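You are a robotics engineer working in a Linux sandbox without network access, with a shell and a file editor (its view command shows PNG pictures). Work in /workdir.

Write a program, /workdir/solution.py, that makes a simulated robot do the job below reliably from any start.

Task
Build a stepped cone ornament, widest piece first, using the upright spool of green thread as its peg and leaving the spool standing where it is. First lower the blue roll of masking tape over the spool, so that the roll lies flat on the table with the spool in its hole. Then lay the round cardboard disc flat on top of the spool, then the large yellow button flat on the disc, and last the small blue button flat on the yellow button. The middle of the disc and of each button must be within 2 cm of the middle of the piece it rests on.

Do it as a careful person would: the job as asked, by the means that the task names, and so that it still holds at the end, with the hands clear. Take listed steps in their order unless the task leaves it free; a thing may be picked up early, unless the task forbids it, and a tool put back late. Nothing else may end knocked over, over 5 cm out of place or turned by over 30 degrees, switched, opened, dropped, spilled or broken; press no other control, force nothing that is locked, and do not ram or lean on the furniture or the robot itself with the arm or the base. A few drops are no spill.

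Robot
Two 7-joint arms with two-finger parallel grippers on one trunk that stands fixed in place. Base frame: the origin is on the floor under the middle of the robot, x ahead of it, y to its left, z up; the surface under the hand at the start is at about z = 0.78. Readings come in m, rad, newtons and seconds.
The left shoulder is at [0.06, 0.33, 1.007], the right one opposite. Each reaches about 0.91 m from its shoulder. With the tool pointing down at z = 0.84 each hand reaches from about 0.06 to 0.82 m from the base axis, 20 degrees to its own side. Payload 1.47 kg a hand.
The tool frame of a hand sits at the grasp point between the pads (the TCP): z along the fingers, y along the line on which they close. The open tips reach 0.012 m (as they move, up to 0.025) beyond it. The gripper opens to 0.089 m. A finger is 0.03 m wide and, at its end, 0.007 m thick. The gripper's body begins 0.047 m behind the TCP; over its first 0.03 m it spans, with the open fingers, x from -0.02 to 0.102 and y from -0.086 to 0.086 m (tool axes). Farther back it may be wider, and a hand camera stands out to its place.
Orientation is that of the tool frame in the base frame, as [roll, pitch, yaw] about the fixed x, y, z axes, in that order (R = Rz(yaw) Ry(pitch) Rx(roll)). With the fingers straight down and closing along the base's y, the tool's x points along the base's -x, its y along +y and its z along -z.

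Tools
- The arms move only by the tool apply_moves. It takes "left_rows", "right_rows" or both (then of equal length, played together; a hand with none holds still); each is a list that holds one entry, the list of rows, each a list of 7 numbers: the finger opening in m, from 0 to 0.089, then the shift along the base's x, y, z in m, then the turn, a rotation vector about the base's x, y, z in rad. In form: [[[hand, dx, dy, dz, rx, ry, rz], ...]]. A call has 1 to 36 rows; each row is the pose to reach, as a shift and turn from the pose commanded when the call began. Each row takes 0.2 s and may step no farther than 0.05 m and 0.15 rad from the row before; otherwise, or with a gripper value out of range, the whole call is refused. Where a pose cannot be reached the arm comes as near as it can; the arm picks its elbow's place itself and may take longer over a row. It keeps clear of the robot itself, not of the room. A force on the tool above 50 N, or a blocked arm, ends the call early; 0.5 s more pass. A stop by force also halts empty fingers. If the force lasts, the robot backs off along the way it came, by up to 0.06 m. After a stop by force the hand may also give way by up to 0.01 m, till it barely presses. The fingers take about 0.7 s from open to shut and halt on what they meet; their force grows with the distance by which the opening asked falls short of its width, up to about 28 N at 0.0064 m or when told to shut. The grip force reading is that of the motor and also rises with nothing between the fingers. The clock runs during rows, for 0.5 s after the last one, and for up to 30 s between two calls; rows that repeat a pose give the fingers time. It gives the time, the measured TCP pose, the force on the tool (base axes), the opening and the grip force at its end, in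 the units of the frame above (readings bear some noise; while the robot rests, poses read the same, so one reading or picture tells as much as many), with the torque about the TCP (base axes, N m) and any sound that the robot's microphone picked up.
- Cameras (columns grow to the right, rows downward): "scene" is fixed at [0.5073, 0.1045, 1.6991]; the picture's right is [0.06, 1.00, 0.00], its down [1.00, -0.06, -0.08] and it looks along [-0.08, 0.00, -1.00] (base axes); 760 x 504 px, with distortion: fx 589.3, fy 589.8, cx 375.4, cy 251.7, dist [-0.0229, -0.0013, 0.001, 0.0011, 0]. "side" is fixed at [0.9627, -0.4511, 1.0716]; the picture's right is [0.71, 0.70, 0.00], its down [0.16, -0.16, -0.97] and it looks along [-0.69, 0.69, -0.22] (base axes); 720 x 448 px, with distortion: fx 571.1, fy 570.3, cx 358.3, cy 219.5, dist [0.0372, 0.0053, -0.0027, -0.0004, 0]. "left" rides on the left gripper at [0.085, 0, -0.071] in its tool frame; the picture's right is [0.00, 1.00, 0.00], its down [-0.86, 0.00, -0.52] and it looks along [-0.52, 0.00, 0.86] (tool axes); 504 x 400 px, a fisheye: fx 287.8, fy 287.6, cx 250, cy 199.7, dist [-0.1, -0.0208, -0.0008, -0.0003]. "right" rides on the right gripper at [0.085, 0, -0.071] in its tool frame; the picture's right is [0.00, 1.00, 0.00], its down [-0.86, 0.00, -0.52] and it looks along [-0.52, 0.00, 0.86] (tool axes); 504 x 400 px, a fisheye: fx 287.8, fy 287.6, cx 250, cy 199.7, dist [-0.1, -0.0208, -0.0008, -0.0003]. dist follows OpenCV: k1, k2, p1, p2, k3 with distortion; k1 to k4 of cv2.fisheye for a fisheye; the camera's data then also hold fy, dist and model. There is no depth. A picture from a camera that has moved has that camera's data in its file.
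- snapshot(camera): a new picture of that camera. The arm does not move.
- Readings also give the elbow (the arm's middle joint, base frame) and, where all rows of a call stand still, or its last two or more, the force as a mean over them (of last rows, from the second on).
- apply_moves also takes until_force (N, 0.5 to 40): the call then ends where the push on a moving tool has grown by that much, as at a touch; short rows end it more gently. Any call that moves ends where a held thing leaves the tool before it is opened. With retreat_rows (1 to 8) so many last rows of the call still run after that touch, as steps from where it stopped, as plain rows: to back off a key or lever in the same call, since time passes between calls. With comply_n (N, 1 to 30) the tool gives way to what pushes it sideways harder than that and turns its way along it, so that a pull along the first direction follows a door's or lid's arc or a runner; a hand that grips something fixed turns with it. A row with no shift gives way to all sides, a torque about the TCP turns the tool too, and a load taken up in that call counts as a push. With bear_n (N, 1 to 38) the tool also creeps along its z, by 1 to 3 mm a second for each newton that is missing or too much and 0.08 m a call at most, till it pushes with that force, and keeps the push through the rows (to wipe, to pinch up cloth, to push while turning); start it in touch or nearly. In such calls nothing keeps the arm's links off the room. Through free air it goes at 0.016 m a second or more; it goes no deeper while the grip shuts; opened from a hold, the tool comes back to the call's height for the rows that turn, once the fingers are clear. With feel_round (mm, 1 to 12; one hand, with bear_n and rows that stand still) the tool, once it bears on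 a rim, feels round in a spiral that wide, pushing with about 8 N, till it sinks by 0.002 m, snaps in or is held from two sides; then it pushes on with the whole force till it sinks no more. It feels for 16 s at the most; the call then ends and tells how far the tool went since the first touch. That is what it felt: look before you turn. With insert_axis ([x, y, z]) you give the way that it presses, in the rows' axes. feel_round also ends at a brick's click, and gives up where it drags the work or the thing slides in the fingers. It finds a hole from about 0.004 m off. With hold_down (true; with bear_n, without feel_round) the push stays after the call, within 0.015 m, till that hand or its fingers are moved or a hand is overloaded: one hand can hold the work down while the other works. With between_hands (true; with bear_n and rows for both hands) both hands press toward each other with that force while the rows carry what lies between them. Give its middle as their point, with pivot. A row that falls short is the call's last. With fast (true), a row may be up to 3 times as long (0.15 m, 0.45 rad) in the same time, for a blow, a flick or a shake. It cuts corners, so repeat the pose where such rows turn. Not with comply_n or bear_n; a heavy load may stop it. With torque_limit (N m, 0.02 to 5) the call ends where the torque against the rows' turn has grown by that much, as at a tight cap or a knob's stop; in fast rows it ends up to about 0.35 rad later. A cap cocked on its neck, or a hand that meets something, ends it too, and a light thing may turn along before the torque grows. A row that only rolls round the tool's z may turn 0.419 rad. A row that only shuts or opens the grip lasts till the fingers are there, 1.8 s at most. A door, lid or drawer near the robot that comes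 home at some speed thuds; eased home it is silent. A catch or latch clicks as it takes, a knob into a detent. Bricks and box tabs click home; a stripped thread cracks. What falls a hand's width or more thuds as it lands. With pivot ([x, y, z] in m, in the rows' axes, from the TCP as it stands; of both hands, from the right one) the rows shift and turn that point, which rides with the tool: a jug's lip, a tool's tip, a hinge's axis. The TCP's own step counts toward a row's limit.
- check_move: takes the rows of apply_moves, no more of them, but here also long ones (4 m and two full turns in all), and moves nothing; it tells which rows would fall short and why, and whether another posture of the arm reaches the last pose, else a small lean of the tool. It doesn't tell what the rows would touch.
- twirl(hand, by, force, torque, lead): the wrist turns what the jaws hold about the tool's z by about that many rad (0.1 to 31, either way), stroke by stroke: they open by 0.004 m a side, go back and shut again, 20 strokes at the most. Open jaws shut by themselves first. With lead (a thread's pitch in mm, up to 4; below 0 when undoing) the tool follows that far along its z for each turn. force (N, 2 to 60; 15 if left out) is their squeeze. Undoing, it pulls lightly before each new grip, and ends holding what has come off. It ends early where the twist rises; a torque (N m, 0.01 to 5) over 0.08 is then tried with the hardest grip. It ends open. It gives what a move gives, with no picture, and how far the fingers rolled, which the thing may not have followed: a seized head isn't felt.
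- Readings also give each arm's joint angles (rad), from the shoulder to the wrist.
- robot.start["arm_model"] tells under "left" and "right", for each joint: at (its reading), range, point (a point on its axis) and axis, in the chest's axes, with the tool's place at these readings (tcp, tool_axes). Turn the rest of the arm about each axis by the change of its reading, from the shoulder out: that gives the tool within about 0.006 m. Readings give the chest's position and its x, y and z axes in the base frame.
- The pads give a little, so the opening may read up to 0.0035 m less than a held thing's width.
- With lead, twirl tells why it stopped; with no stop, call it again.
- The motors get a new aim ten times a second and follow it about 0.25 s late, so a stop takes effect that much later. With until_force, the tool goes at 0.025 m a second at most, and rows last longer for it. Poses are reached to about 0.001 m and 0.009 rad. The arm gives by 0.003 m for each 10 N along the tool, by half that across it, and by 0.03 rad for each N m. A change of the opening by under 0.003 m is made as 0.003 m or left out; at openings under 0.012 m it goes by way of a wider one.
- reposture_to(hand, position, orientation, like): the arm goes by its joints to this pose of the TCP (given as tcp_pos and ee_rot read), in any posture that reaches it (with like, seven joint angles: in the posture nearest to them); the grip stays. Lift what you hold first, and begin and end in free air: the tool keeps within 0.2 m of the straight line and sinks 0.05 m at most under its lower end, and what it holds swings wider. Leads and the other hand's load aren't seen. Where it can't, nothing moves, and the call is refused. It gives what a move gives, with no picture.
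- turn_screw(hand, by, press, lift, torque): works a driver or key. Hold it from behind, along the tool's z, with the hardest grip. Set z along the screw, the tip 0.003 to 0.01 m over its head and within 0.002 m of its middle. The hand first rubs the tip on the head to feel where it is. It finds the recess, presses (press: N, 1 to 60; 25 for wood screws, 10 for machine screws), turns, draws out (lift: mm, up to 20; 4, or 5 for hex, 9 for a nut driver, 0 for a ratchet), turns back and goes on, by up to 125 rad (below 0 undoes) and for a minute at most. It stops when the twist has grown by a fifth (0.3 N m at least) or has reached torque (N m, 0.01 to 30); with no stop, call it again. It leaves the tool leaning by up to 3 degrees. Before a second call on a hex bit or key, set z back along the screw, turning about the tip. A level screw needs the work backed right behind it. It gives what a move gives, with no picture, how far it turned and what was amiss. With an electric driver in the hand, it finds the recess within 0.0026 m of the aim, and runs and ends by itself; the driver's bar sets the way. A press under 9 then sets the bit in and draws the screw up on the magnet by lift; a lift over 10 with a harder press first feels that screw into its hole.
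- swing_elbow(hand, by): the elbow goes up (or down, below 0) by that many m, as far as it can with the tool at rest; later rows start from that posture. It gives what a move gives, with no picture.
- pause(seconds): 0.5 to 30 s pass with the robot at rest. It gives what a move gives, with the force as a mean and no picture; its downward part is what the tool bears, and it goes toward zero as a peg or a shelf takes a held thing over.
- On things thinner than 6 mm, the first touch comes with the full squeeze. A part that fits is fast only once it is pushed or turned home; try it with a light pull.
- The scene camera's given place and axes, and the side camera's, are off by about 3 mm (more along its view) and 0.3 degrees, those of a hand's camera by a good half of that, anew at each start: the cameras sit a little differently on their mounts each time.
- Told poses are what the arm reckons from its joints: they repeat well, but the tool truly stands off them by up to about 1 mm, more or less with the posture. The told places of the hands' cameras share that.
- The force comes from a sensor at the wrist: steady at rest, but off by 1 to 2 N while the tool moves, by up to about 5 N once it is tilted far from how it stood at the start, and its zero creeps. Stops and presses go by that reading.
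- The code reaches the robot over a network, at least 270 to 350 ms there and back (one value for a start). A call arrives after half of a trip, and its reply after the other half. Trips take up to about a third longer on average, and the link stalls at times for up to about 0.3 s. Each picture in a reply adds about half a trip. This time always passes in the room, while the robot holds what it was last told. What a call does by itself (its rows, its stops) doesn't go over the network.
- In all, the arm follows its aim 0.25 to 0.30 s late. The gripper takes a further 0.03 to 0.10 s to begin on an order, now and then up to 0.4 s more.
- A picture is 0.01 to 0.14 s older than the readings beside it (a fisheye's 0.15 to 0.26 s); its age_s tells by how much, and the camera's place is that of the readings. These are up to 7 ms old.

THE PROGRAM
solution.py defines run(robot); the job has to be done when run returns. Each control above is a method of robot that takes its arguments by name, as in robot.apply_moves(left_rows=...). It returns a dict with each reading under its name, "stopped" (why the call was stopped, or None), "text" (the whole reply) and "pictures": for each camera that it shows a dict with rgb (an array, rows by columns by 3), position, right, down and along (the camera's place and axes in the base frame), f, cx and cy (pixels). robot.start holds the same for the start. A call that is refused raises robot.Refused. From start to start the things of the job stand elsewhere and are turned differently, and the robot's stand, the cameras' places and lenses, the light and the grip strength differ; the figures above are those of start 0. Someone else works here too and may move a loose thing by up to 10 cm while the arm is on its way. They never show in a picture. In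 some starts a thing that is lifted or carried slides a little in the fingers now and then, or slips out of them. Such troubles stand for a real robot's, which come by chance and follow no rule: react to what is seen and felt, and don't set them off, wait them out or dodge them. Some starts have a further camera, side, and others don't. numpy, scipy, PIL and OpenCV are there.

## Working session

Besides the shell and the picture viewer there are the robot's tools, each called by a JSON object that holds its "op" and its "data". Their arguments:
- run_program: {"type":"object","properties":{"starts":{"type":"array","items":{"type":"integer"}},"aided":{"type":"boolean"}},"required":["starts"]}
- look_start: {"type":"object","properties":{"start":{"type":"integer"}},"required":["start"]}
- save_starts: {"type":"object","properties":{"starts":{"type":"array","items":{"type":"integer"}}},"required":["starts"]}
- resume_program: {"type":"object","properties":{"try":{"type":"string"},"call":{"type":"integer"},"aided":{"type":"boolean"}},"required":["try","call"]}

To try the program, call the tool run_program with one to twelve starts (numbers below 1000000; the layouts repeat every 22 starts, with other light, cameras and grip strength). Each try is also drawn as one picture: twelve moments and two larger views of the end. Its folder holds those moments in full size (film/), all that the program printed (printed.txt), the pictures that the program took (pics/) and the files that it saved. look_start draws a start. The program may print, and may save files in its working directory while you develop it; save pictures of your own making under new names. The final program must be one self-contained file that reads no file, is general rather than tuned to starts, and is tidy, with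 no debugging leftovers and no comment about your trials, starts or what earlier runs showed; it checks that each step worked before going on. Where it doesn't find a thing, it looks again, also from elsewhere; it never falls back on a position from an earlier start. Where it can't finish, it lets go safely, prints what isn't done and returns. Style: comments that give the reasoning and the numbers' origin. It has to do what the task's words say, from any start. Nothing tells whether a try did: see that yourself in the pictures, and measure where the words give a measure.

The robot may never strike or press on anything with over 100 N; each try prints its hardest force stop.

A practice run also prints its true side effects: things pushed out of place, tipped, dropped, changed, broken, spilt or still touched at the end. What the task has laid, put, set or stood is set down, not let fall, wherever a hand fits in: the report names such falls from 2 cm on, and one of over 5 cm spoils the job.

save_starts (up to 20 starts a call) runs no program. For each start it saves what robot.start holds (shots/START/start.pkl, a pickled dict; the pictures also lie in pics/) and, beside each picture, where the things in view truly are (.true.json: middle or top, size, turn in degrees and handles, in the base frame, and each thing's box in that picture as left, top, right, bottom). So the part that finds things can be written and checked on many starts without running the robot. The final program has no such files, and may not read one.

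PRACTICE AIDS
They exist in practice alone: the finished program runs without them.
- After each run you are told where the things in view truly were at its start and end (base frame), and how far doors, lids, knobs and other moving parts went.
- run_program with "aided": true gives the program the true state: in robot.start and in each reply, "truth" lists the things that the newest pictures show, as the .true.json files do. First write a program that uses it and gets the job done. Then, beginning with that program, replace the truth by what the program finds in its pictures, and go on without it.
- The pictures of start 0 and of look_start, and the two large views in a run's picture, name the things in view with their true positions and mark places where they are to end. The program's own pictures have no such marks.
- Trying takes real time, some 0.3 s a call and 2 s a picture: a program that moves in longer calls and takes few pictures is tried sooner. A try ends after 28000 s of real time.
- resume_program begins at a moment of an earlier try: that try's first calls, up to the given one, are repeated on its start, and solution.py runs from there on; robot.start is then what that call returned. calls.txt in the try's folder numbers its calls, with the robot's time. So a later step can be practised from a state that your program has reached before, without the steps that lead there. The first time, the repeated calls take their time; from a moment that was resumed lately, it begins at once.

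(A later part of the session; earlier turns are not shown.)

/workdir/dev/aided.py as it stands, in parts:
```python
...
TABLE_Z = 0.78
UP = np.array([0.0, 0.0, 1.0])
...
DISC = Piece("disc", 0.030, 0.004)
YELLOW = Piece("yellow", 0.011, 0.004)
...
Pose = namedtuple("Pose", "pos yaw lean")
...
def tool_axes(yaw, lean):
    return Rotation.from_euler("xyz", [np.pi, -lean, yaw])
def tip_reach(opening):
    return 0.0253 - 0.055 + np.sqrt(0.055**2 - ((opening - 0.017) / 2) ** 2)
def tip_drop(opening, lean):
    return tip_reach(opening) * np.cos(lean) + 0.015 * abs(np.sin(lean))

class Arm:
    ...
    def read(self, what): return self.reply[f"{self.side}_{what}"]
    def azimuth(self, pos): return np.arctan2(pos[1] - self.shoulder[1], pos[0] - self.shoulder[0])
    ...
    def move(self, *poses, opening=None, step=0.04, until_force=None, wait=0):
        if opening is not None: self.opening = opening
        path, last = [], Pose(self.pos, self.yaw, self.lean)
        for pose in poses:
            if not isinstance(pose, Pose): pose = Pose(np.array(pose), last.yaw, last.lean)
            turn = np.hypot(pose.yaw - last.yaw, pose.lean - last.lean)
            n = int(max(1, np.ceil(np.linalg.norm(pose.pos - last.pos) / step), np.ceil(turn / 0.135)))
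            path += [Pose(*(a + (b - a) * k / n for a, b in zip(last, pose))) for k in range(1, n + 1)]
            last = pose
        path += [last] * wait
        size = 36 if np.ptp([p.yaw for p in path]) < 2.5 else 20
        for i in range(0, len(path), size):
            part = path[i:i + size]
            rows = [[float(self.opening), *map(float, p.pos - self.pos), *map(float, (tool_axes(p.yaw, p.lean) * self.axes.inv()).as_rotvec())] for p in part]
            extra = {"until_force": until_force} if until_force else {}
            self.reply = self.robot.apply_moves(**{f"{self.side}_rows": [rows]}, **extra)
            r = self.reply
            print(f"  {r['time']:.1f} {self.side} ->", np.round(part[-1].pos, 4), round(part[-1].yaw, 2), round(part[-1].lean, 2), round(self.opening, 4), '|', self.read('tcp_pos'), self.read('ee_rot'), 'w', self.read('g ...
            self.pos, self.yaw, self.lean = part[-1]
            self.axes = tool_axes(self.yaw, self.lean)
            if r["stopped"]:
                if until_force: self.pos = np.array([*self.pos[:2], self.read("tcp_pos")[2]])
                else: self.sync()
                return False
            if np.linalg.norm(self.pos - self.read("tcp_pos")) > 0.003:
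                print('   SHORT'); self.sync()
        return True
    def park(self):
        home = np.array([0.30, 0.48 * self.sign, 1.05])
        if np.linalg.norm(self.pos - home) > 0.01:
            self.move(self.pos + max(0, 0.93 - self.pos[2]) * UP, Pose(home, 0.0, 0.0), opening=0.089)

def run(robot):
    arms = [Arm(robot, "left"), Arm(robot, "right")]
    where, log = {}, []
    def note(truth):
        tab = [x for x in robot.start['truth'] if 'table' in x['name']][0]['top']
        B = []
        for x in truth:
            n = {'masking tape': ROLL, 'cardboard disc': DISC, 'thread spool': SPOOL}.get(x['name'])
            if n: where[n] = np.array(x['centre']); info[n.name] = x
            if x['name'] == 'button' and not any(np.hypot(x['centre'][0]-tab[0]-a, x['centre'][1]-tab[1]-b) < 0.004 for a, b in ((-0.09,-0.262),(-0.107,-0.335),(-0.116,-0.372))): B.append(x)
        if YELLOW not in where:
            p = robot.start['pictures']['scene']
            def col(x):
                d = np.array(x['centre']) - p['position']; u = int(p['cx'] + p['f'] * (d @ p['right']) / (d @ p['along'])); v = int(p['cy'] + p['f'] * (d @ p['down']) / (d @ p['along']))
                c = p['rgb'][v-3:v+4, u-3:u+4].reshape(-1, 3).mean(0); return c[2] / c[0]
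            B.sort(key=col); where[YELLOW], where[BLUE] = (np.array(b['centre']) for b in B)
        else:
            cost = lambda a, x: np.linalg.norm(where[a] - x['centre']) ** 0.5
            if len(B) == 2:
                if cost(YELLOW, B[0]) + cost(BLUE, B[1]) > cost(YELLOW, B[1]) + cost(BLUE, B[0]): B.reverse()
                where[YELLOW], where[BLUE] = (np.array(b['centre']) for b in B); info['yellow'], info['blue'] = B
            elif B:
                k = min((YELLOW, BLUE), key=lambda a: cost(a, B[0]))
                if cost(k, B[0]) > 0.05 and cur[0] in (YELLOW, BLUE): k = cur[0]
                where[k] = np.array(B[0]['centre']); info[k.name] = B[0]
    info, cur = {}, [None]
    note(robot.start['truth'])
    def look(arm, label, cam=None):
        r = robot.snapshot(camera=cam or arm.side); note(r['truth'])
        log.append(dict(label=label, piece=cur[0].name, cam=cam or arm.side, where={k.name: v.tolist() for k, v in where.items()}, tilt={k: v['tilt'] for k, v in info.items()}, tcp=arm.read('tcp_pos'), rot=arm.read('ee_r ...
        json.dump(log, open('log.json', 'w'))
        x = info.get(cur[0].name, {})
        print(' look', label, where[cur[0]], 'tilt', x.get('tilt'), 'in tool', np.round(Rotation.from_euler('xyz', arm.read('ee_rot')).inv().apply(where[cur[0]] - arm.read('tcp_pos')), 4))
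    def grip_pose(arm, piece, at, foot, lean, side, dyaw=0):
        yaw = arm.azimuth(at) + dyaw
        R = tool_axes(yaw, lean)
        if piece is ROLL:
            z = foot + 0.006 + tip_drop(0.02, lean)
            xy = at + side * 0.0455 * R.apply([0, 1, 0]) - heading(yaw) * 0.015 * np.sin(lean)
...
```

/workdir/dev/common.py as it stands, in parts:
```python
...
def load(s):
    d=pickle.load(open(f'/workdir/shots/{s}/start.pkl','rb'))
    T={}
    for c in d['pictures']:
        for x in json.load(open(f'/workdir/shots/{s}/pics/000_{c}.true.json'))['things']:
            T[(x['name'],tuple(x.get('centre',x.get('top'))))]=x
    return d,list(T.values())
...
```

```bash
cd /workdir; cat > dev/brief.sh <<'E'
#!/bin/bash
sed -E 's/ q \[[^]]*\]//; s/\| \[([^]]*)\] \[[^]]*\]/| [\1]/; s/stopped in row ([0-9]+) \([a-z]+ hand\): /STOP \1 /; s/the force on the tool changed by as much as was asked.*/touch/; s/; the commanded.*//; s/ \[\]$//' "$1"
E
chmod +x dev/brief.sh; ls runs/004_start16; dev/brief.sh runs/004_start16/printed.txt | head -110
```

```text
calls.txt
film
film.png
log.json
pics
printed.txt
solution.py
  4.8 left -> [0.3337 0.4356 1.0406] -0.65 -0.0 0.089 | [0.3333, 0.4359, 1.0404] w 0.0888 0.1 F [0.0, 0.0, 0.0] 
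  6.7 left -> [0.3  0.48 1.05] 0.0 0.0 0.089 | [0.3001, 0.4801, 1.0499] w 0.0888 0.0 F [-0.2, -0.4, 0.2] 
  11.6 right -> [ 0.3131 -0.4106  1.0595] 0.65 0.0 0.089 | [0.3132, -0.4111, 1.06] w 0.0888 0.1 F [0.2, 0.4, 0.5] 
  13.5 right -> [ 0.3  -0.48  1.05] 0.0 0.0 0.089 | [0.3002, -0.48, 1.05] w 0.0888 0.0 F [0.1, 0.8, -0.1] 
roll (np.float64(2.194742086399778), 'left', np.float64(0.15707963267948966), -1)
  16.0 left -> [0.491 0.269 0.91 ] -0.14 0.16 0.089 | [0.4904, 0.2693, 0.9097] w 0.0888 0.1 F [-0.5, 0.2, 0.8] 
 look high [0.491 0.269 0.792] tilt 0 in tool [-0.0168  0.0004  0.1165]
  18.4 left -> [0.4951 0.3144 0.8533] -0.14 0.16 0.045 | [0.4952, 0.3148, 0.8536] w 0.0451 0.0 F [-0.2, 0.3, 0.3] 
 look low [0.491 0.269 0.792] tilt 0 in tool [-0.0073  0.046   0.0611]
  21.6 left -> [0.4951 0.3144 0.8133] -0.14 0.16 0.045 | [0.495, 0.3146, 0.8133] w 0.0451 0.0 F [0.0, 0.2, 0.4] 
  23.1 left -> [0.4951 0.3144 0.8133] -0.14 0.16 0.0 | [0.4948, 0.3146, 0.8132] w 0.0195 28.1 F [0.3, 0.2, 0.6] 
 look gripped [0.491 0.271 0.793] tilt 0 in tool [-0.0009  0.0437  0.0202]
  25.1 left -> [0.4951 0.3144 0.8233] -0.14 0.16 0.0 | [0.4948, 0.3148, 0.8232] w 0.0195 27.5 F [-0.1, 0.2, -0.6] 
  26.8 left -> [0.4951 0.3144 0.8883] -0.14 0.16 0.0 | [0.4953, 0.3148, 0.8884] w 0.0195 27.7 F [-0.5, 0.0, -0.6] 
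 look lifted [0.491 0.271 0.868] tilt 0 in tool [-0.0014  0.044   0.0203]
  30.4 left -> [0.695  0.1524 0.8913] -0.34 0.16 0.0 | [0.695, 0.153, 0.891] w 0.0195 28.1 F [-0.1, 0.3, -0.4] 
 look carry [0.682 0.111 0.87 ] tilt 0 in tool [-0.0016  0.0439  0.0211]
  32.8 left -> [0.759  0.1274 0.8688] -0.34 0.16 0.0 | [0.7589, 0.1278, 0.8691] w 0.0195 28.1 F [-0.3, 0.1, -1.0] 
 look over [0.746 0.087 0.848] tilt 0 in tool [-0.0019  0.0427  0.0211]
  36.2 left -> [0.759  0.1274 0.8198] -0.34 0.16 0.0 | [0.7588, 0.1276, 0.8192] w 0.0195 27.9 F [-0.3, 0.0, -0.5] 
  39.2 left -> [0.759  0.1274 0.8098] -0.34 0.16 0.0 | [0.759, 0.1277, 0.8132] w 0.0195 27.9 F [0.0, 0.2, 0.8] STOP 11 touch
 rest error -0.0006148255185015605
 look touch [0.747 0.086 0.793] tilt 0 in tool [-0.0006  0.0433  0.0204]
  41.0 left -> [0.759  0.1274 0.8132] -0.34 0.16 0.0265 | [0.759, 0.1278, 0.8131] w 0.0269 0.2 F [-0.2, 0.2, 0.4] 
  42.7 left -> [0.759  0.1274 0.8252] -0.34 0.16 0.0265 | [0.7592, 0.1276, 0.8252] w 0.0269 0.0 F [-0.3, 0.0, 0.2] 
  44.6 left -> [0.759  0.1274 0.8652] -0.34 0.16 0.0265 | [0.759, 0.1277, 0.866] w 0.0269 0.1 F [-0.2, 0.3, 0.1] 
  46.5 left -> [0.746 0.086 0.91 ] -0.34 0.16 0.089 | [0.7459, 0.0869, 0.9102] w 0.0883 0.0 F [-0.1, 0.1, 0.5] 
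 look after [0.746 0.086 0.792] tilt 0 in tool [-0.0179  0.0004  0.1168]
 look after_scene [0.746 0.086 0.792] tilt 0 in tool [-0.0179  0.0004  0.1168]
disc (np.float64(2.197831136409936), 'left', np.float64(0.15707963267948966), -1)
  50.3 left -> [ 0.493 -0.112  0.91 ] -0.8 0.16 0.089 | [0.4927, -0.1117, 0.91] w 0.0883 0.0 F [-0.6, 0.1, 0.4] 
 look high [ 0.493 -0.112  0.782] tilt 0 in tool [-0.02    0.      0.1264]
  52.4 left -> [ 0.4958 -0.1148  0.8229] -0.8 0.16 0.072 | [0.4962, -0.1145, 0.8231] w 0.0715 0.1 F [-0.2, 0.2, 0.9] 
 look low [ 0.493 -0.112  0.782] tilt 0 in tool [-0.0105  0.0006  0.0399]
  54.2 left -> [ 0.4958 -0.1148  0.8061] -0.8 0.16 0.072 | [0.4956, -0.1145, 0.8061] w 0.0715 0.1 F [-0.3, 0.1, 0.2] 
  56.6 left -> [ 0.4958 -0.1148  0.7961] -0.8 0.16 0.072 | [0.4956, -0.1145, 0.8007] w 0.0715 0.1 F [0.0, 0.2, 0.6] STOP 8 touch
 table at 0.7806428510713324
  57.7 left -> [ 0.4958 -0.1148  0.8046] -0.8 0.16 0.072 | [0.4951, -0.1145, 0.8044] w 0.0715 0.0 F [-0.2, 0.4, 0.3] 
  59.8 left -> [ 0.4958 -0.1148  0.8046] -0.8 0.16 0.053 | [0.4969, -0.1155, 0.8081] w 0.0536 0.5 F [-1.1, 1.4, 7.8] 
   SHORT
 look gripped [ 0.495 -0.112  0.782] tilt 0 in tool [-0.0079 -0.001   0.0252]
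  61.8 left -> [ 0.4969 -0.1155  0.8181] -0.8 0.16 0.053 | [0.4956, -0.1141, 0.8142] w 0.0536 0.0 F [-0.2, 0.3, 0.5] 
   SHORT
  63.5 left -> [ 0.4969 -0.1155  0.8831] -0.8 0.15 0.053 | [0.4969, -0.1154, 0.8835] w 0.0536 0.1 F [-0.2, 0.3, 0.2] 
 look lifted [ 0.494 -0.112  0.782] tilt 0 in tool [-0.0201 -0.0005  0.0996]
  67.5 left -> [0.7102 0.0988 0.8861] -0.34 0.16 0.053 | [0.7102, 0.0984, 0.8863] w 0.0536 0.1 F [-0.5, 0.2, 0.3] 
 look carry [ 0.494 -0.112  0.782] tilt 0 in tool [-0.1475  0.2711  0.0814]
 LOST
 look lost [ 0.494 -0.112  0.782] tilt 0 in tool [-0.1475  0.2711  0.0814]
  70.2 left -> [0.7102 0.0988 0.9161] -0.34 0.16 0.089 | [0.7099, 0.0987, 0.9163] w 0.0883 0.1 F [-0.5, 0.3, 0.2] 
disc (np.float64(2.197831136409936), 'left', np.float64(0.15707963267948966), -1)
  72.7 left -> [ 0.494 -0.112  0.91 ] -0.79 0.16 0.089 | [0.4948, -0.1117, 0.9105] w 0.0883 0.0 F [-0.2, 0.5, 0.0] 
 look high [ 0.494 -0.112  0.782] tilt 0 in tool [-0.0211  0.0006  0.1268]
  74.7 left -> [ 0.4968 -0.1148  0.8229] -0.79 0.16 0.072 | [0.4972, -0.1154, 0.8241] w 0.0715 0.1 F [-0.2, 0.0, 0.3] 
 look low [ 0.472 -0.056  0.782] tilt 0 in tool [-0.0661 -0.0237  0.0318]
  76.5 left -> [ 0.4749 -0.0587  0.8229] -0.75 0.16 0.072 | [0.4751, -0.0587, 0.8237] w 0.0715 0.1 F [-0.2, 0.2, 0.1] 
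 look low [ 0.472 -0.056  0.782] tilt 0 in tool [-0.0109 -0.      0.0405]
  78.3 left -> [ 0.4749 -0.0587  0.8061] -0.75 0.16 0.072 | [0.475, -0.059, 0.806] w 0.0715 0.0 F [-0.2, 0.1, 0.5] 
  80.8 left -> [ 0.4749 -0.0587  0.7961] -0.75 0.16 0.072 | [0.4754, -0.0593, 0.8008] w 0.0715 0.0 F [-0.3, 0.0, 0.8] STOP 8 touch
 table at 0.7807428510713323
  81.9 left -> [ 0.4749 -0.0587  0.8047] -0.75 0.16 0.072 | [0.4751, -0.0588, 0.8049] w 0.0715 0.2 F [-0.2, 0.3, 0.4] 
  84.0 left -> [ 0.4749 -0.0587  0.8047] -0.75 0.16 0.053 | [0.4763, -0.0596, 0.8084] w 0.0531 0.1 F [-1.0, 1.7, 8.1] 
   SHORT
 look gripped [ 0.474 -0.055  0.782] tilt 0 in tool [-0.0091 -0.0018  0.0252]
  86.0 left -> [ 0.4763 -0.0596  0.8184] -0.75 0.17 0.053 | [0.4751, -0.0593, 0.8141] w 0.0528 0.1 F [-0.2, 0.2, 0.5] 
   SHORT
  87.7 left -> [ 0.4763 -0.0596  0.8834] -0.75 0.16 0.053 | [0.4763, -0.0589, 0.8843] w 0.0528 0.0 F [-0.1, 0.0, 0.3] 
 look lifted [ 0.473 -0.055  0.782] tilt 0 in tool [-0.0217 -0.0008  0.1001]
  91.5 left -> [0.7102 0.0988 0.8864] -0.34 0.16 0.053 | [0.7103, 0.0994, 0.8872] w 0.0528 0.0 F [-0.2, -0.1, 0.4] 
 look carry [ 0.473 -0.055  0.782] tilt 0 in tool [-0.1857  0.2248  0.0788]
 LOST
 look lost [ 0.473 -0.055  0.782] tilt 0 in tool [-0.1857  0.2248  0.0788]
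  94.2 left -> [0.7102 0.0988 0.9164] -0.34 0.16 0.089 | [0.7105, 0.0987, 0.917] w 0.0888 0.1 F [0.0, 0.1, 0.5] 
disc (np.float64(2.197831136409936), 'left', np.float64(0.15707963267948966), -1)
  96.9 left -> [ 0.473 -0.055  0.91 ] -0.75 0.16 0.089 | [0.4723, -0.0549, 0.9105] w 0.0888 0.1 F [-0.3, 0.3, 0.6] 
 look high [ 0.473 -0.055  0.782] tilt 0 in tool [-0.0195 -0.0003  0.127 ]
  98.9 left -> [ 0.4759 -0.0577  0.8229] -0.75 0.16 0.072 | [0.4756, -0.0574, 0.8233] w 0.072 0.0 F [-0.5, 0.3, 0.1] 
 look low [ 0.473 -0.055  0.782] tilt 0 in tool [-0.0099 -0.      0.0403]
  100.7 left -> [ 0.4759 -0.0577  0.8061] -0.75 0.16 0.072 | [0.4759, -0.0572, 0.8064] w 0.072 0.1 F [-0.2, 0.0, 0.6] 
  103.2 left -> [ 0.4759 -0.0577  0.7961] -0.75 0.16 0.072 | [0.4759, -0.0573, 0.8005] w 0.072 0.0 F [-0.1, 0.0, 0.7] STOP 9 touch
 table at 0.7804428510713324
  104.3 left -> [ 0.4759 -0.0577  0.8044] -0.75 0.16 0.072 | [0.4758, -0.0572, 0.8049] w 0.072 0.1 F [-0.2, 0.1, 0.4] 
  106.3 left -> [ 0.4759 -0.0577  0.8044] -0.75 0.16 0.053 | [0.4769, -0.058, 0.8084] w 0.0531 0.3 F [-0.4, 0.8, 1.8] STOP 1 the held thing left the tool
 look gripped [ 0.474 -0.055  0.782] tilt 0 in tool [-0.0081 -0.0001  0.0255]
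  108.3 left -> [ 0.4769 -0.058   0.8184] -0.75 0.15 0.053 | [0.476, -0.0579, 0.8177] w 0.0531 0.1 F [-0.2, 0.1, 0.1] 
  110.0 left -> [ 0.4769 -0.058   0.8834] -0.75 0.15 0.053 | [0.477, -0.0586, 0.8828] w 0.0531 0.0 F [-0.6, 0.4, 0.2] 
 look lifted [ 0.474 -0.056  0.782] tilt 0 in tool [-0.0194  0.0005  0.099 ]
  113.8 left -> [0.7102 0.0988 0.8864] -0.34 0.16 0.053 | [0.7106, 0.098, 0.8859] w 0.0531 0.1 F [-0.6, -0.3, 0.4] 
 look carry [ 0.474 -0.056  0.782] tilt 0 in tool [-0.1858  0.2241  0.0756]
 LOST
 look lost [ 0.474 -0.056  0.782] tilt 0 in tool [-0.1858  0.2241  0.0756]
  116.5 left -> [0.7102 0.0988 0.9164] -0.34 0.16 0.089 | [0.7097, 0.0989, 0.9157] w 0.0888 0.0 F [-0.2, 0.2, 0.3] 
yellow (np.float64(2.1978230671153858), 'left', np.float64(0.15707963267948966), -1)
  118.6 left -> [ 0.576 -0.07   0.91 ] -0.66 0.16 0.089 | [0.5757, -0.0693, 0.9095] w 0.0888 0.1 F [-0.1, 0.5, 0.3] 
 look high [ 0.576 -0.07   0.782] tilt 0 in tool [-0.0199  0.0006  0.1259]
  120.6 left -> [ 0.5786 -0.072   0.8268] -0.66 0.16 0.034 | [0.5789, -0.0719, 0.8265] w 0.0339 0.2 F [-0.3, 0.1, 0.3] 
 look low [ 0.576 -0.07   0.782] tilt 0 in tool [-0.0105  0.0002  0.0434]
  122.4 left -> [ 0.5786 -0.072   0.8127] -0.66 0.16 0.034 | [0.5788, -0.0719, 0.8122] w 0.0339 0.1 F [-0.4, 0.2, 0.5] 
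  124.9 left -> [ 0.5786 -0.072   0.8027] -0.66 0.16 0.034 | [0.5787, -0.072, 0.8071] w 0.0339 0.1 F [-0.5, -0.2, 0.4] STOP 8 touch
 table at 0.7804176202541152
  126.0 left -> [ 0.5786 -0.072   0.8082] -0.66 0.16 0.034 | [0.5787, -0.0721, 0.808] w 0.0339 0.1 F [-0.1, 0.1, 0.5] 
  127.9 left -> [ 0.5786 -0.072   0.8082] -0.66 0.16 0.015 | [0.5788, -0.0721, 0.808] w 0.0216 16.0 F [-0.1, 0.1, 0.6] 
 look gripped [ 0.577 -0.069  0.782] tilt 0 in tool [-0.0074 -0.0014  0.0251]
  129.9 left -> [ 0.5786 -0.072   0.8182] -0.66 0.16 0.015 | [0.5788, -0.072, 0.8184] w 0.0216 16.2 F [-0.3, 0.3, 0.2] 
  131.6 left -> [ 0.5786 -0.072   0.8832] -0.66 0.16 0.015 | [0.5779, -0.0716, 0.8827] w 0.0216 16.9 F [-0.2, 0.6, 0.4] 
 look lifted [ 0.576 -0.069  0.857] tilt 0 in tool [-0.0071 -0.0009  0.0249]
  134.2 left -> [ 0.4596 -0.0426  0.8862] -0.75 0.16 0.015 | [0.4593, -0.0433, 0.8861] w 0.0216 16.5 F [-0.3, 0.2, 0.2] 
 look carry [ 0.458 -0.04   0.86 ] tilt 1 in tool [-0.0074 -0.0016  0.0252]
  136.0 left -> [ 0.4756 -0.0586  0.8672] -0.75 0.16 0.015 | [0.475, -0.0587, 0.8665] w 0.0216 16.3 F [-0.3, 0.1, -0.1] 
 look over [ 0.473 -0.056  0.841] tilt 1 in tool [-0.0074 -0.0006  0.0246]
```

View /workdir/runs/004_start16/film.png

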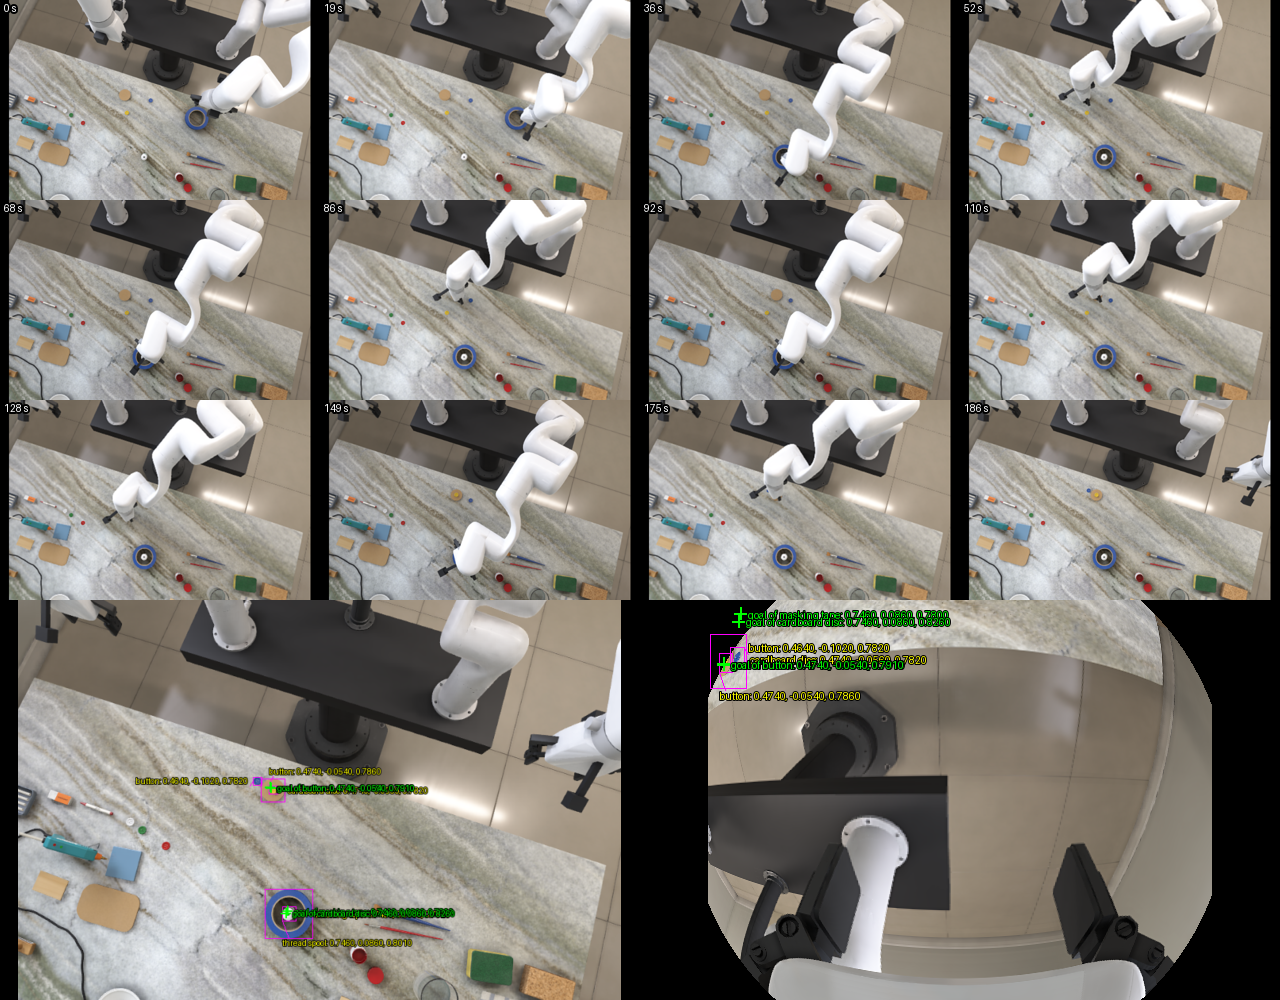

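```bash
cd /workdir; dev/brief.sh runs/004_start0/printed.txt | grep -A22 '^disc' | cut -c1-170; dev/brief.sh runs/004_start0/printed.txt | grep -E 'table at|rest error'; dev/brief.sh runs/004_start16/printed.txt | grep -E 'table at'; cat > dev/sheet.py <<'E'
import sys,json,glob,cv2,numpy as np
def pics(run):
    L=json.load(open(run+'/log.json')); P=sorted([p for p in glob.glob(run+'/pics/*.png') if '/000_' not in p],key=lambda p:int(p.split('/')[-1].split('_')[0]))
    assert len(L)==len(P),(len(L),len(P))
    return list(zip(L,P))
if __name__=='__main__':
    run=sys.argv[1]; labels=sys.argv[2].split(',')
    ims=[]
    for l,p in pics(run):
        if l['label'] in labels:
            im=cv2.resize(cv2.imread(p),(378,300),interpolation=cv2.INTER_AREA); cv2.putText(im,l['piece']+' '+l['label'],(5,20),0,0.6,(0,0,255),2); ims.append(im)
    n=len(labels)
    while len(ims)%n: ims.append(ims[0]*0)
    cv2.imwrite('/tmp/a.png',np.vstack([np.hstack(ims[i:i+n]) for i in range(0,len(ims),n)]))
E
python3 dev/sheet.py runs/004_start0 low,carry,over,touch,after
```

```text
disc (np.float64(0.5812443848662797), 'left', np.float64(0.0), -1)
  49.6 left -> [ 0.618 -0.011  0.91 ] -0.55 0.0 0.089 | [0.6188, -0.01, 0.9096] w 0.0887 0.1 F [0.3, 0.4, 0.1] 
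 look high [ 0.618 -0.011  0.782] tilt 0 in tool [-0.      0.0015  0.1276]
  51.7 left -> [ 0.618  -0.011   0.8208] -0.55 0.0 0.072 | [0.6183, -0.011, 0.8208] w 0.072 0.0 F [0.0, 0.0, -0.2] 
 look low [ 0.618 -0.011  0.782] tilt 0 in tool [-0.0002  0.0002  0.0388]
  53.5 left -> [ 0.618  -0.011   0.8039] -0.55 0.0 0.072 | [0.6179, -0.0109, 0.804] w 0.072 0.1 F [-0.1, 0.1, 0.3] 
  56.2 left -> [ 0.618  -0.011   0.7939] -0.55 0.0 0.072 | [0.6179, -0.0113, 0.7983] w 0.072 0.2 F [-0.3, 0.2, 0.6] STOP 9 touch
 table at 0.7803686027918559
  57.3 left -> [ 0.618  -0.011   0.8022] -0.55 0.0 0.072 | [0.6178, -0.0111, 0.8013] w 0.072 0.1 F [-0.2, 0.0, -0.2] 
  59.2 left -> [ 0.618  -0.011   0.8022] -0.55 0.0 0.053 | [0.618, -0.0112, 0.8022] w 0.0596 21.4 F [0.1, 0.0, -0.1] 
 look gripped [ 0.618 -0.012  0.782] tilt 0 in tool [0.0004 0.0006 0.0202]
  61.1 left -> [ 0.618  -0.011   0.8122] -0.55 0.0 0.053 | [0.6187, -0.0109, 0.8121] w 0.0596 22.3 F [0.0, 0.1, -0.2] 
  62.7 left -> [ 0.618  -0.011   0.8772] -0.55 0.0 0.053 | [0.618, -0.0108, 0.8762] w 0.0596 22.0 F [0.2, 0.0, -0.5] 
 look lifted [ 0.618 -0.012  0.857] tilt 0 in tool [0.0007 0.001  0.0192]
  65.5 left -> [0.5975 0.1353 0.8802] -0.35 0.0 0.053 | [0.5972, 0.1355, 0.8804] w 0.0596 21.9 F [-0.1, 0.1, 0.2] 
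 look carry [0.597 0.135 0.86 ] tilt 0 in tool [-0.0001  0.0006  0.0204]
  67.9 left -> [0.6375 0.1213 0.8572] -0.35 0.0 0.053 | [0.6373, 0.121, 0.8569] w 0.0596 21.8 F [-0.3, 0.1, 0.1] 
 look over [0.637 0.121 0.836] tilt 0 in tool [-0.0003  0.0001  0.0209]
  69.7 left -> [0.6375 0.1213 0.8502] -0.35 0.0 0.053 | [0.6374, 0.1216, 0.8501] w 0.0596 22.2 F [0.0, 0.0, 0.1] 
  72.1 left -> [0.6375 0.1213 0.8412] -0.35 0.0 0.053 | [0.6379, 0.121, 0.8448] w 0.0596 22.2 F [0.0, 0.1, 0.4] STOP 8 touch
 rest error -0.0004053542558745127
 look touch [0.638 0.12  0.825] tilt 0 in tool [0.0004 0.0009 0.0198]
  73.9 left -> [0.6375 0.1213 0.8448] -0.35 0.0 0.0696 | [0.638, 0.121, 0.8447] w 0.0697 0.1 F [0.3, 0.0, 0.2] 
 rest error -0.00017954164959910202
 table at 0.7803686027918559
 rest error -0.0004053542558745127
 table at 0.7801607876391274
 rest error -0.00014032928872653727
 table at 0.7801607876391274
 rest error -0.0010403292887265492
 table at 0.7806428510713324
 table at 0.7807428510713323
 table at 0.7804428510713324
 table at 0.7804176202541152
 table at 0.7803176202541152
```

View /tmp/a.png

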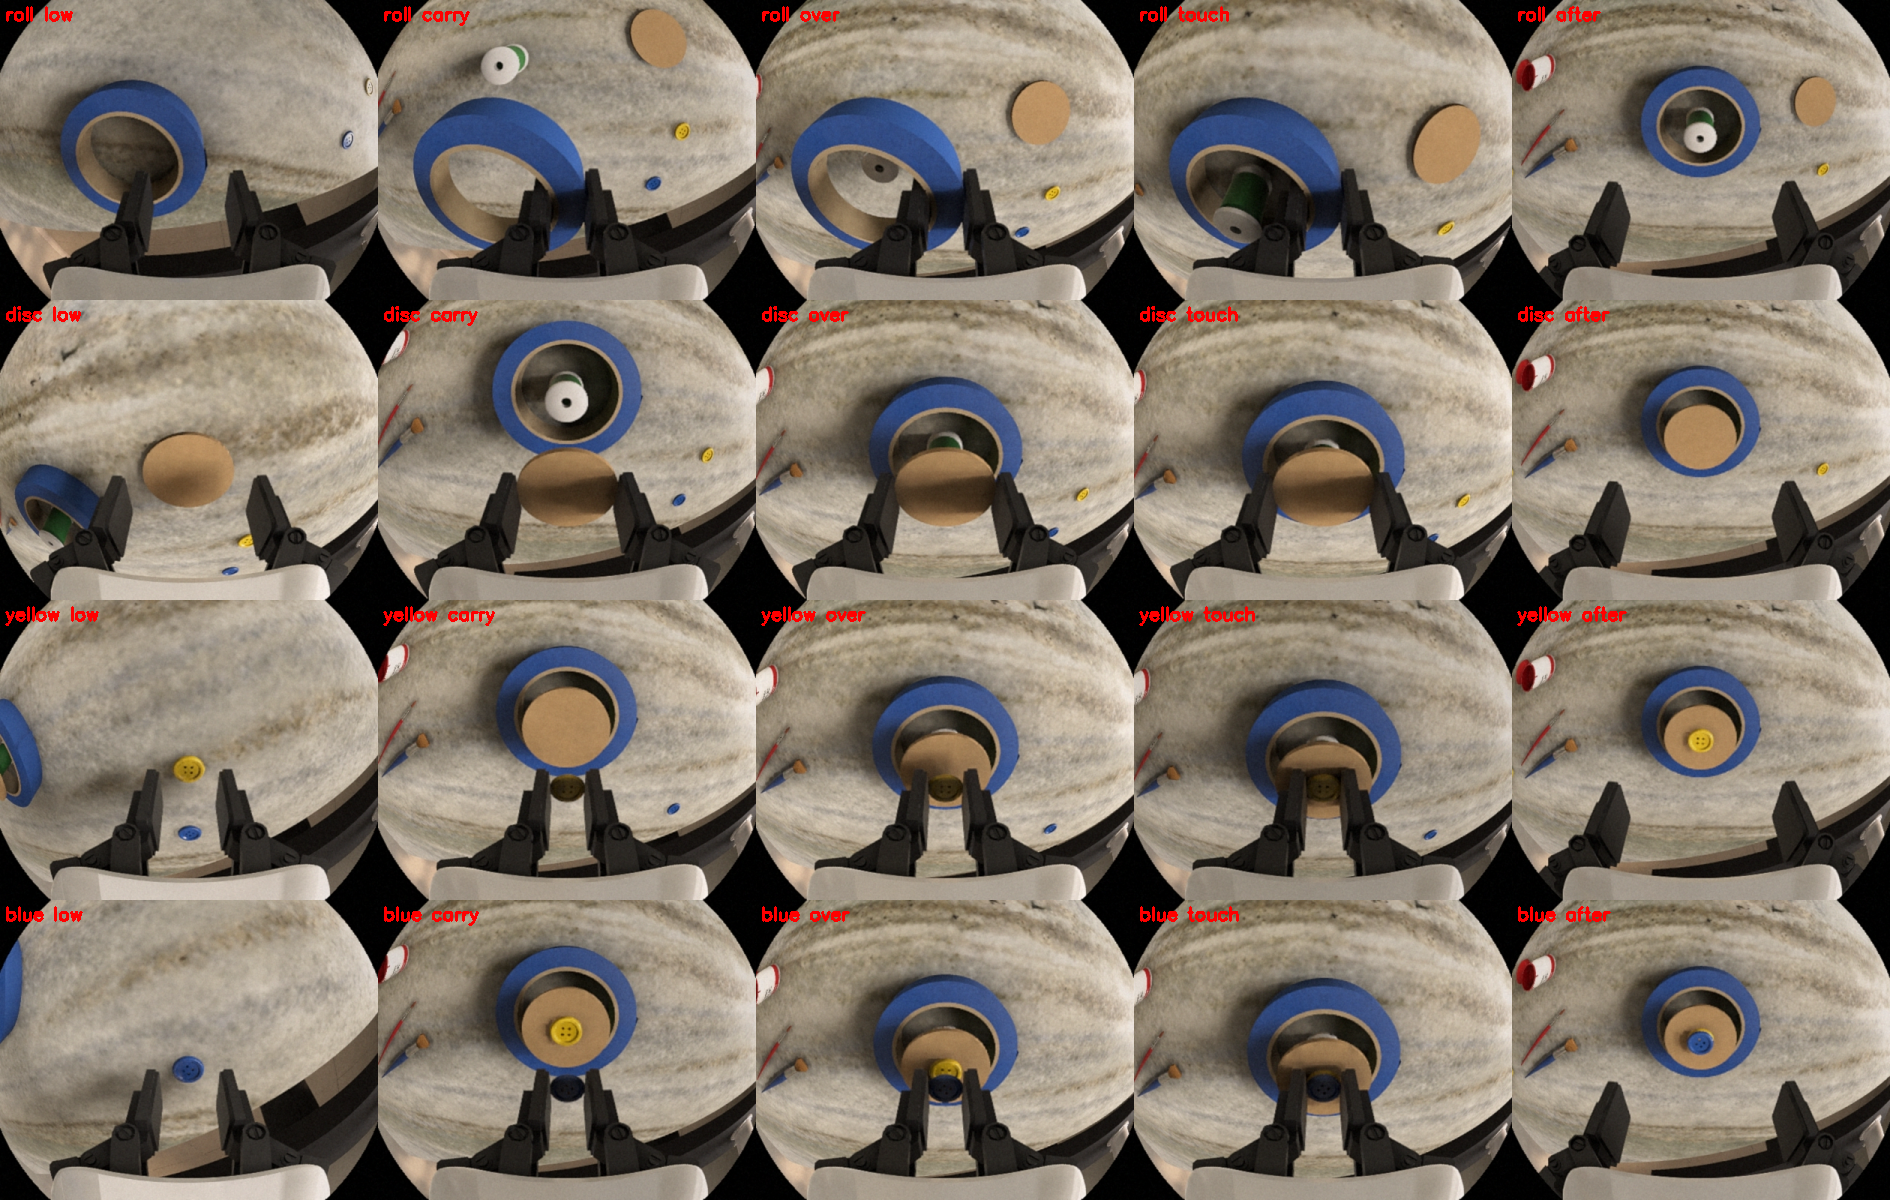

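```bash
cd /workdir; python3 - <<'E'
s=open('dev/aided.py').read()
head=s[:s.index('def run(robot):')]
head=head.replace('            print(f"  {r','            if 0: print(f"  {r')
open('solution.py','w').write(head+'''
def run(robot):
    arm, other = Arm(robot, "left"), Arm(robot, "right")
    arm.park(); other.park()
    for piece, name, at in ((DISC, 'cardboard disc', np.array([0.618,-0.011,0.782])), (YELLOW, 'button', np.array([0.515,-0.016,0.782]))):
      def find():
        r = robot.snapshot(camera='left')
        x = min([x for x in r['truth'] if x['name'] == name], key=lambda x: np.linalg.norm(np.array(x['centre']) - at))
        return np.array(x['centre']), x['tilt']
      arm.move(arm.pos+0.06*UP)
      for deg, clear, xo in [(0,0.0,0),(0,-0.001,0),(6,0,0.007),(6,-0.0008,0.007),(9,0,0.007),(9,-0.0008,0.007),(9,0,0.010),(9,-0.0008,0.010),(12,0,0.010),(12,-0.0008,0.010),(12,-0.0008,0.007),(15,-0.0008,0.010),(15,-0.0008,0.012),(20,-0.0008,0.012)]:
        lean = np.radians(deg); yaw = arm.azimuth(at); R = tool_axes(yaw, lean); d = 2*piece.radius
        w0 = d + 0.010
        xy = at - R.apply([-xo, 0, tip_reach(d) - 0.002])
        z = TABLE_Z + tip_drop(w0, lean)
        arm.move(Pose(np.array([*xy[:2], z + 0.05]), yaw, lean), [*xy[:2], z + 0.006], opening=w0, step=0.02)
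        arm.move([*xy[:2], z - 0.004], step=0.001, until_force=2)
        tz = arm.pos[2] - tip_drop(w0, lean)
        arm.move([*xy[:2], tz + tip_drop(d, lean) + clear])
        arm.move(arm.pos, opening=d - 0.007)
        a = (arm.read('grip_width'), arm.read('grasp_force'), arm.read('contact_force'), round(arm.read('tcp_pos')[2]-tz-tip_drop(d,lean),4))
        z0 = arm.pos.copy()
        arm.move(arm.pos + 0.015 * UP, step=0.005)
        b = (arm.read('grip_width'), arm.read('grasp_force'))
        p, t = find()
        print(piece.name, deg, clear, xo, 'table', round(tz, 4), a, b, 'tilt', t, 'in tool', np.round(R.inv().apply(p - arm.read('tcp_pos')), 4), 'z', p[2])
        arm.move(z0 - 0.003 * UP, step=0.0015, until_force=2)
        arm.move(arm.pos + 0.0003*UP, opening=d + 0.01)
        arm.move(arm.pos + 0.03 * UP, step=0.01)
        at, t = find()
''')
E
```

```text
(no output)
```

{"op": "run_program", "data": {"starts": [0], "aided": true}}

```text
start 0: the program ran to its end; ended at 468 s after 286 calls; force stops 0; side effects: none; picture: runs/005_start0/film.png
truly, at the start (base frame, m): masking tape middle [0.491, 0.235, 0.792], turned -13.0 degrees; marble table top [0.785, 0.0, 0.78], turned -90.0 degrees; cardboard disc middle [0.618, -0.011, 0.782], turned -43.0 degrees; thread spool middle [0.637, 0.121, 0.801], turned -90.0 degrees; button middle [0.515, -0.016, 0.782], turned 139.0 degrees; button middle [0.456, 0.027, 0.782], turned 109.0 degrees; button middle [0.695, -0.262, 0.782], turned -90.0 degrees; button middle [0.678, -0.335, 0.782], turned 51.0 degrees; wide blue brush middle [0.665, 0.37, 0.786], turned -88.0 degrees; button middle [0.669, -0.372, 0.782], turned 98.0 degrees; thin red brush middle [0.7, 0.36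, 0.783], turned -82.0 degrees
truly, at the end (base frame, m): masking tape middle [0.491, 0.235, 0.792], turned -13.0 degrees; marble table top [0.785, 0.0, 0.78], turned -90.0 degrees; cardboard disc middle [0.613, -0.023, 0.782], turned -42.0 degrees; thread spool middle [0.637, 0.121, 0.801], turned -90.0 degrees; button middle [0.508, -0.024, 0.782], turned 142.0 degrees; button middle [0.456, 0.027, 0.782], turned 109.0 degrees; button middle [0.695, -0.262, 0.782], turned -90.0 degrees; button middle [0.678, -0.335, 0.782], turned 51.0 degrees; button middle [0.669, -0.372, 0.782], turned 98.0 degrees; red paint pot middle [0.78, 0.27, 0.802], turned -90.0 degrees; wide blue brush middle [0.665, 0.37, 0.786], turned -88.0 degrees; drip tile middle [0.77, -0.345, 0.783], turned -82.0 degrees; thin red brush middle [0.7, 0.36, 0.783], turned -82.0 degrees
, np.float64(0.0007)) (0.0592, 22.1) tilt 0 in tool [-0.0107  0.0004  0.021 ] z 0.795
disc 15 -0.0008 0.012 table 0.7803 (0.0592, 23.7, [-0.1, -0.8, 1.9], np.float64(0.0003)) (0.0592, 24.1) tilt 0 in tool [-0.0126  0.0012  0.0194] z 0.796
disc 20 -0.0008 0.012 table 0.7803 (0.0592, 21.2, [-0.2, -0.9, 1.7], np.float64(0.0003)) (0.0592, 21.4) tilt 0 in tool [-0.0127  0.0013  0.0204] z 0.796
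yellow 0 0.0 0 table 0.7803 (0.0216, 27.8, [-0.5, 0.0, 0.2], np.float64(-0.0002)) (0.0216, 27.3) tilt 0 in tool [-0.0003  0.0006  0.0232] z 0.797
yellow 0 -0.001 0 table 0.7801 (0.0216, 24.5, [-0.2, -0.6, 2.6], np.float64(-0.0001)) (0.0216, 25.0) tilt 0 in tool [-0.0002  0.0006  0.0236] z 0.796
yellow 6 0 0.007 table 0.7802 (0.0216, 24.6, [-0.4, 0.1, 0.3], np.float64(-0.0001)) (0.0216, 24.7) tilt 0 in tool [-0.0072  0.0015  0.0246] z 0.797
yellow 6 -0.0008 0.007 table 0.78 (0.0216, 24.5, [-0.7, 0.2, 2.4], np.float64(-0.0001)) (0.0216, 25.0) tilt 0 in tool [-0.0081  0.0012  0.0246] z 0.796
yellow 9 0 0.007 table 0.7804 (0.0212, 24.4, [-0.4, -0.1, 0.3], np.float64(-0.0002)) (0.0212, 24.2) tilt 0 in tool [-0.0075  0.0007  0.0246] z 0.797
yellow 9 -0.0008 0.007 table 0.7802 (0.0212, 24.8, [-0.7, 0.1, 2.3], np.float64(-0.0001)) (0.0212, 24.6) tilt 0 in tool [-0.0072  0.0011  0.0248] z 0.796
yellow 9 0 0.01 table 0.7802 (0.0212, 26.5, [0.0, 0.1, 0.1], np.float64(-0.0001)) (0.0212, 26.4) tilt 0 in tool [-0.0106  0.0008  0.024 ] z 0.797
yellow 9 -0.0008 0.01 table 0.7802 (0.0216, 27.1, [-0.5, 0.3, 2.8], np.float64(-0.0001)) (0.0216, 27.4) tilt 0 in tool [-0.0097  0.0011  0.024 ] z 0.796
yellow 12 0 0.01 table 0.7799 (0.0216, 27.5, [-0.1, -0.3, 0.4], np.float64(0.0001)) (0.0216, 27.0) tilt 0 in tool [-0.0109  0.0014  0.0253] z 0.796
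yellow 12 -0.0008 0.01 table 0.7799 (0.0216, 24.3, [-0.3, -0.9, 2.5], np.float64(0.0001)) (0.0216, 24.7) tilt 0 in tool [-0.0107  0.0007  0.0247] z 0.796
yellow 12 -0.0008 0.007 table 0.78 (0.0212, 24.3, [-0.7, 0.1, 2.4], np.float64(0.0001)) (0.0212, 24.5) tilt 0 in tool [-0.0078  0.0007  0.0253] z 0.796
yellow 15 -0.0008 0.01 table 0.7801 (0.0216, 24.5, [-0.4, -0.8, 2.2], np.float64(-0.0)) (0.0216, 24.4) tilt 0 in tool [-0.0107  0.0008  0.0251] z 0.795
yellow 15 -0.0008 0.012 table 0.78 (0.0216, 27.1, [-0.4, 0.5, 2.5], np.float64(-0.0)) (0.0216, 27.2) tilt 0 in tool [-0.0125  0.001   0.0237] z 0.796
yellow 20 -0.0008 0.012 table 0.7801 (0.0216, 24.3, [-0.5, 0.5, 2.0], np.float64(0.0001)) (0.0216, 24.5) tilt 0 in tool [-0.0125  0.0007  0.0239] z 0.796
```

```bash
cd /workdir; cat $(ls -d runs/* | tail -1)/printed.txt
```

```text
disc 0 0.0 0 table 0.7804 (0.0596, 24.3, [-0.3, 0.1, 0.4], np.float64(0.0001)) (0.0596, 24.0) tilt 0 in tool [0.0008 0.0008 0.0196] z 0.797
disc 0 -0.001 0 table 0.78 (0.0596, 24.5, [-0.1, -0.7, 2.2], np.float64(0.0006)) (0.0596, 23.8) tilt 0 in tool [-0.0005  0.0005  0.0192] z 0.796
disc 6 0 0.007 table 0.7798 (0.0596, 24.1, [0.1, -0.1, 0.3], np.float64(0.0007)) (0.0596, 23.8) tilt 0 in tool [-0.0071  0.0012  0.0208] z 0.796
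disc 6 -0.0008 0.007 table 0.7803 (0.0596, 24.3, [-0.8, 0.2, 2.1], np.float64(0.0001)) (0.0596, 24.0) tilt 0 in tool [-0.0074  0.0012  0.0206] z 0.796
disc 9 0 0.007 table 0.7803 (0.0592, 24.5, [-0.1, 0.0, 0.2], np.float64(0.0005)) (0.0592, 24.0) tilt 0 in tool [-0.0066  0.0011  0.0206] z 0.797
disc 9 -0.0008 0.007 table 0.7804 (0.0592, 23.5, [0.0, -0.7, 2.5], np.float64(0.0002)) (0.0592, 24.2) tilt 0 in tool [-0.007   0.0012  0.0206] z 0.796
disc 9 0 0.01 table 0.7804 (0.0592, 21.7, [-0.2, 0.0, 0.4], np.float64(0.0)) (0.0592, 21.1) tilt 0 in tool [-0.0093  0.0007  0.02  ] z 0.797
disc 9 -0.0008 0.01 table 0.7802 (0.0592, 23.6, [-0.7, 0.6, 2.2], np.float64(0.0004)) (0.0592, 24.1) tilt 0 in tool [-0.0097  0.0008  0.0201] z 0.796
disc 12 0 0.01 table 0.78 (0.0592, 24.7, [-0.7, 0.4, 1.6], np.float64(0.0005)) (0.0592, 23.8) tilt 0 in tool [-0.0106  0.0011  0.0207] z 0.796
disc 12 -0.0008 0.01 table 0.7802 (0.0592, 23.6, [-0.2, -0.2, 2.3], np.float64(0.0004)) (0.0592, 24.1) tilt 0 in tool [-0.0114  0.0008  0.0203] z 0.796
disc 12 -0.0008 0.007 table 0.7801 (0.0592, 23.7, [-0.6, 0.2, 2.4], np.float64(0.0003)) (0.0592, 23.5) tilt 0 in tool [-0.0065  0.0006  0.0211] z 0.796
disc 15 -0.0008 0.01 table 0.7801 (0.0592, 21.3, [-0.3, -0.7, 1.9], np.float64(0.0007)) (0.0592, 22.1) tilt 0 in tool [-0.0107  0.0004  0.021 ] z 0.795
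disc 15 -0.0008 0.012 table 0.7803 (0.0592, 23.7, [-0.1, -0.8, 1.9], np.float64(0.0003)) (0.0592, 24.1) tilt 0 in tool [-0.0126  0.0012  0.0194] z 0.796
disc 20 -0.0008 0.012 table 0.7803 (0.0592, 21.2, [-0.2, -0.9, 1.7], np.float64(0.0003)) (0.0592, 21.4) tilt 0 in tool [-0.0127  0.0013  0.0204] z 0.796
yellow 0 0.0 0 table 0.7803 (0.0216, 27.8, [-0.5, 0.0, 0.2], np.float64(-0.0002)) (0.0216, 27.3) tilt 0 in tool [-0.0003  0.0006  0.0232] z 0.797
yellow 0 -0.001 0 table 0.7801 (0.0216, 24.5, [-0.2, -0.6, 2.6], np.float64(-0.0001)) (0.0216, 25.0) tilt 0 in tool [-0.0002  0.0006  0.0236] z 0.796
yellow 6 0 0.007 table 0.7802 (0.0216, 24.6, [-0.4, 0.1, 0.3], np.float64(-0.0001)) (0.0216, 24.7) tilt 0 in tool [-0.0072  0.0015  0.0246] z 0.797
yellow 6 -0.0008 0.007 table 0.78 (0.0216, 24.5, [-0.7, 0.2, 2.4], np.float64(-0.0001)) (0.0216, 25.0) tilt 0 in tool [-0.0081  0.0012  0.0246] z 0.796
yellow 9 0 0.007 table 0.7804 (0.0212, 24.4, [-0.4, -0.1, 0.3], np.float64(-0.0002)) (0.0212, 24.2) tilt 0 in tool [-0.0075  0.0007  0.0246] z 0.797
yellow 9 -0.0008 0.007 table 0.7802 (0.0212, 24.8, [-0.7, 0.1, 2.3], np.float64(-0.0001)) (0.0212, 24.6) tilt 0 in tool [-0.0072  0.0011  0.0248] z 0.796
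yellow 9 0 0.01 table 0.7802 (0.0212, 26.5, [0.0, 0.1, 0.1], np.float64(-0.0001)) (0.0212, 26.4) tilt 0 in tool [-0.0106  0.0008  0.024 ] z 0.797
yellow 9 -0.0008 0.01 table 0.7802 (0.0216, 27.1, [-0.5, 0.3, 2.8], np.float64(-0.0001)) (0.0216, 27.4) tilt 0 in tool [-0.0097  0.0011  0.024 ] z 0.796
yellow 12 0 0.01 table 0.7799 (0.0216, 27.5, [-0.1, -0.3, 0.4], np.float64(0.0001)) (0.0216, 27.0) tilt 0 in tool [-0.0109  0.0014  0.0253] z 0.796
yellow 12 -0.0008 0.01 table 0.7799 (0.0216, 24.3, [-0.3, -0.9, 2.5], np.float64(0.0001)) (0.0216, 24.7) tilt 0 in tool [-0.0107  0.0007  0.0247] z 0.796
yellow 12 -0.0008 0.007 table 0.78 (0.0212, 24.3, [-0.7, 0.1, 2.4], np.float64(0.0001)) (0.0212, 24.5) tilt 0 in tool [-0.0078  0.0007  0.0253] z 0.796
yellow 15 -0.0008 0.01 table 0.7801 (0.0216, 24.5, [-0.4, -0.8, 2.2], np.float64(-0.0)) (0.0216, 24.4) tilt 0 in tool [-0.0107  0.0008  0.0251] z 0.795
yellow 15 -0.0008 0.012 table 0.78 (0.0216, 27.1, [-0.4, 0.5, 2.5], np.float64(-0.0)) (0.0216, 27.2) tilt 0 in tool [-0.0125  0.001   0.0237] z 0.796
yellow 20 -0.0008 0.012 table 0.7801 (0.0216, 24.3, [-0.5, 0.5, 2.0], np.float64(0.0001)) (0.0216, 24.5) tilt 0 in tool [-0.0125  0.0007  0.0239] z 0.796
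```

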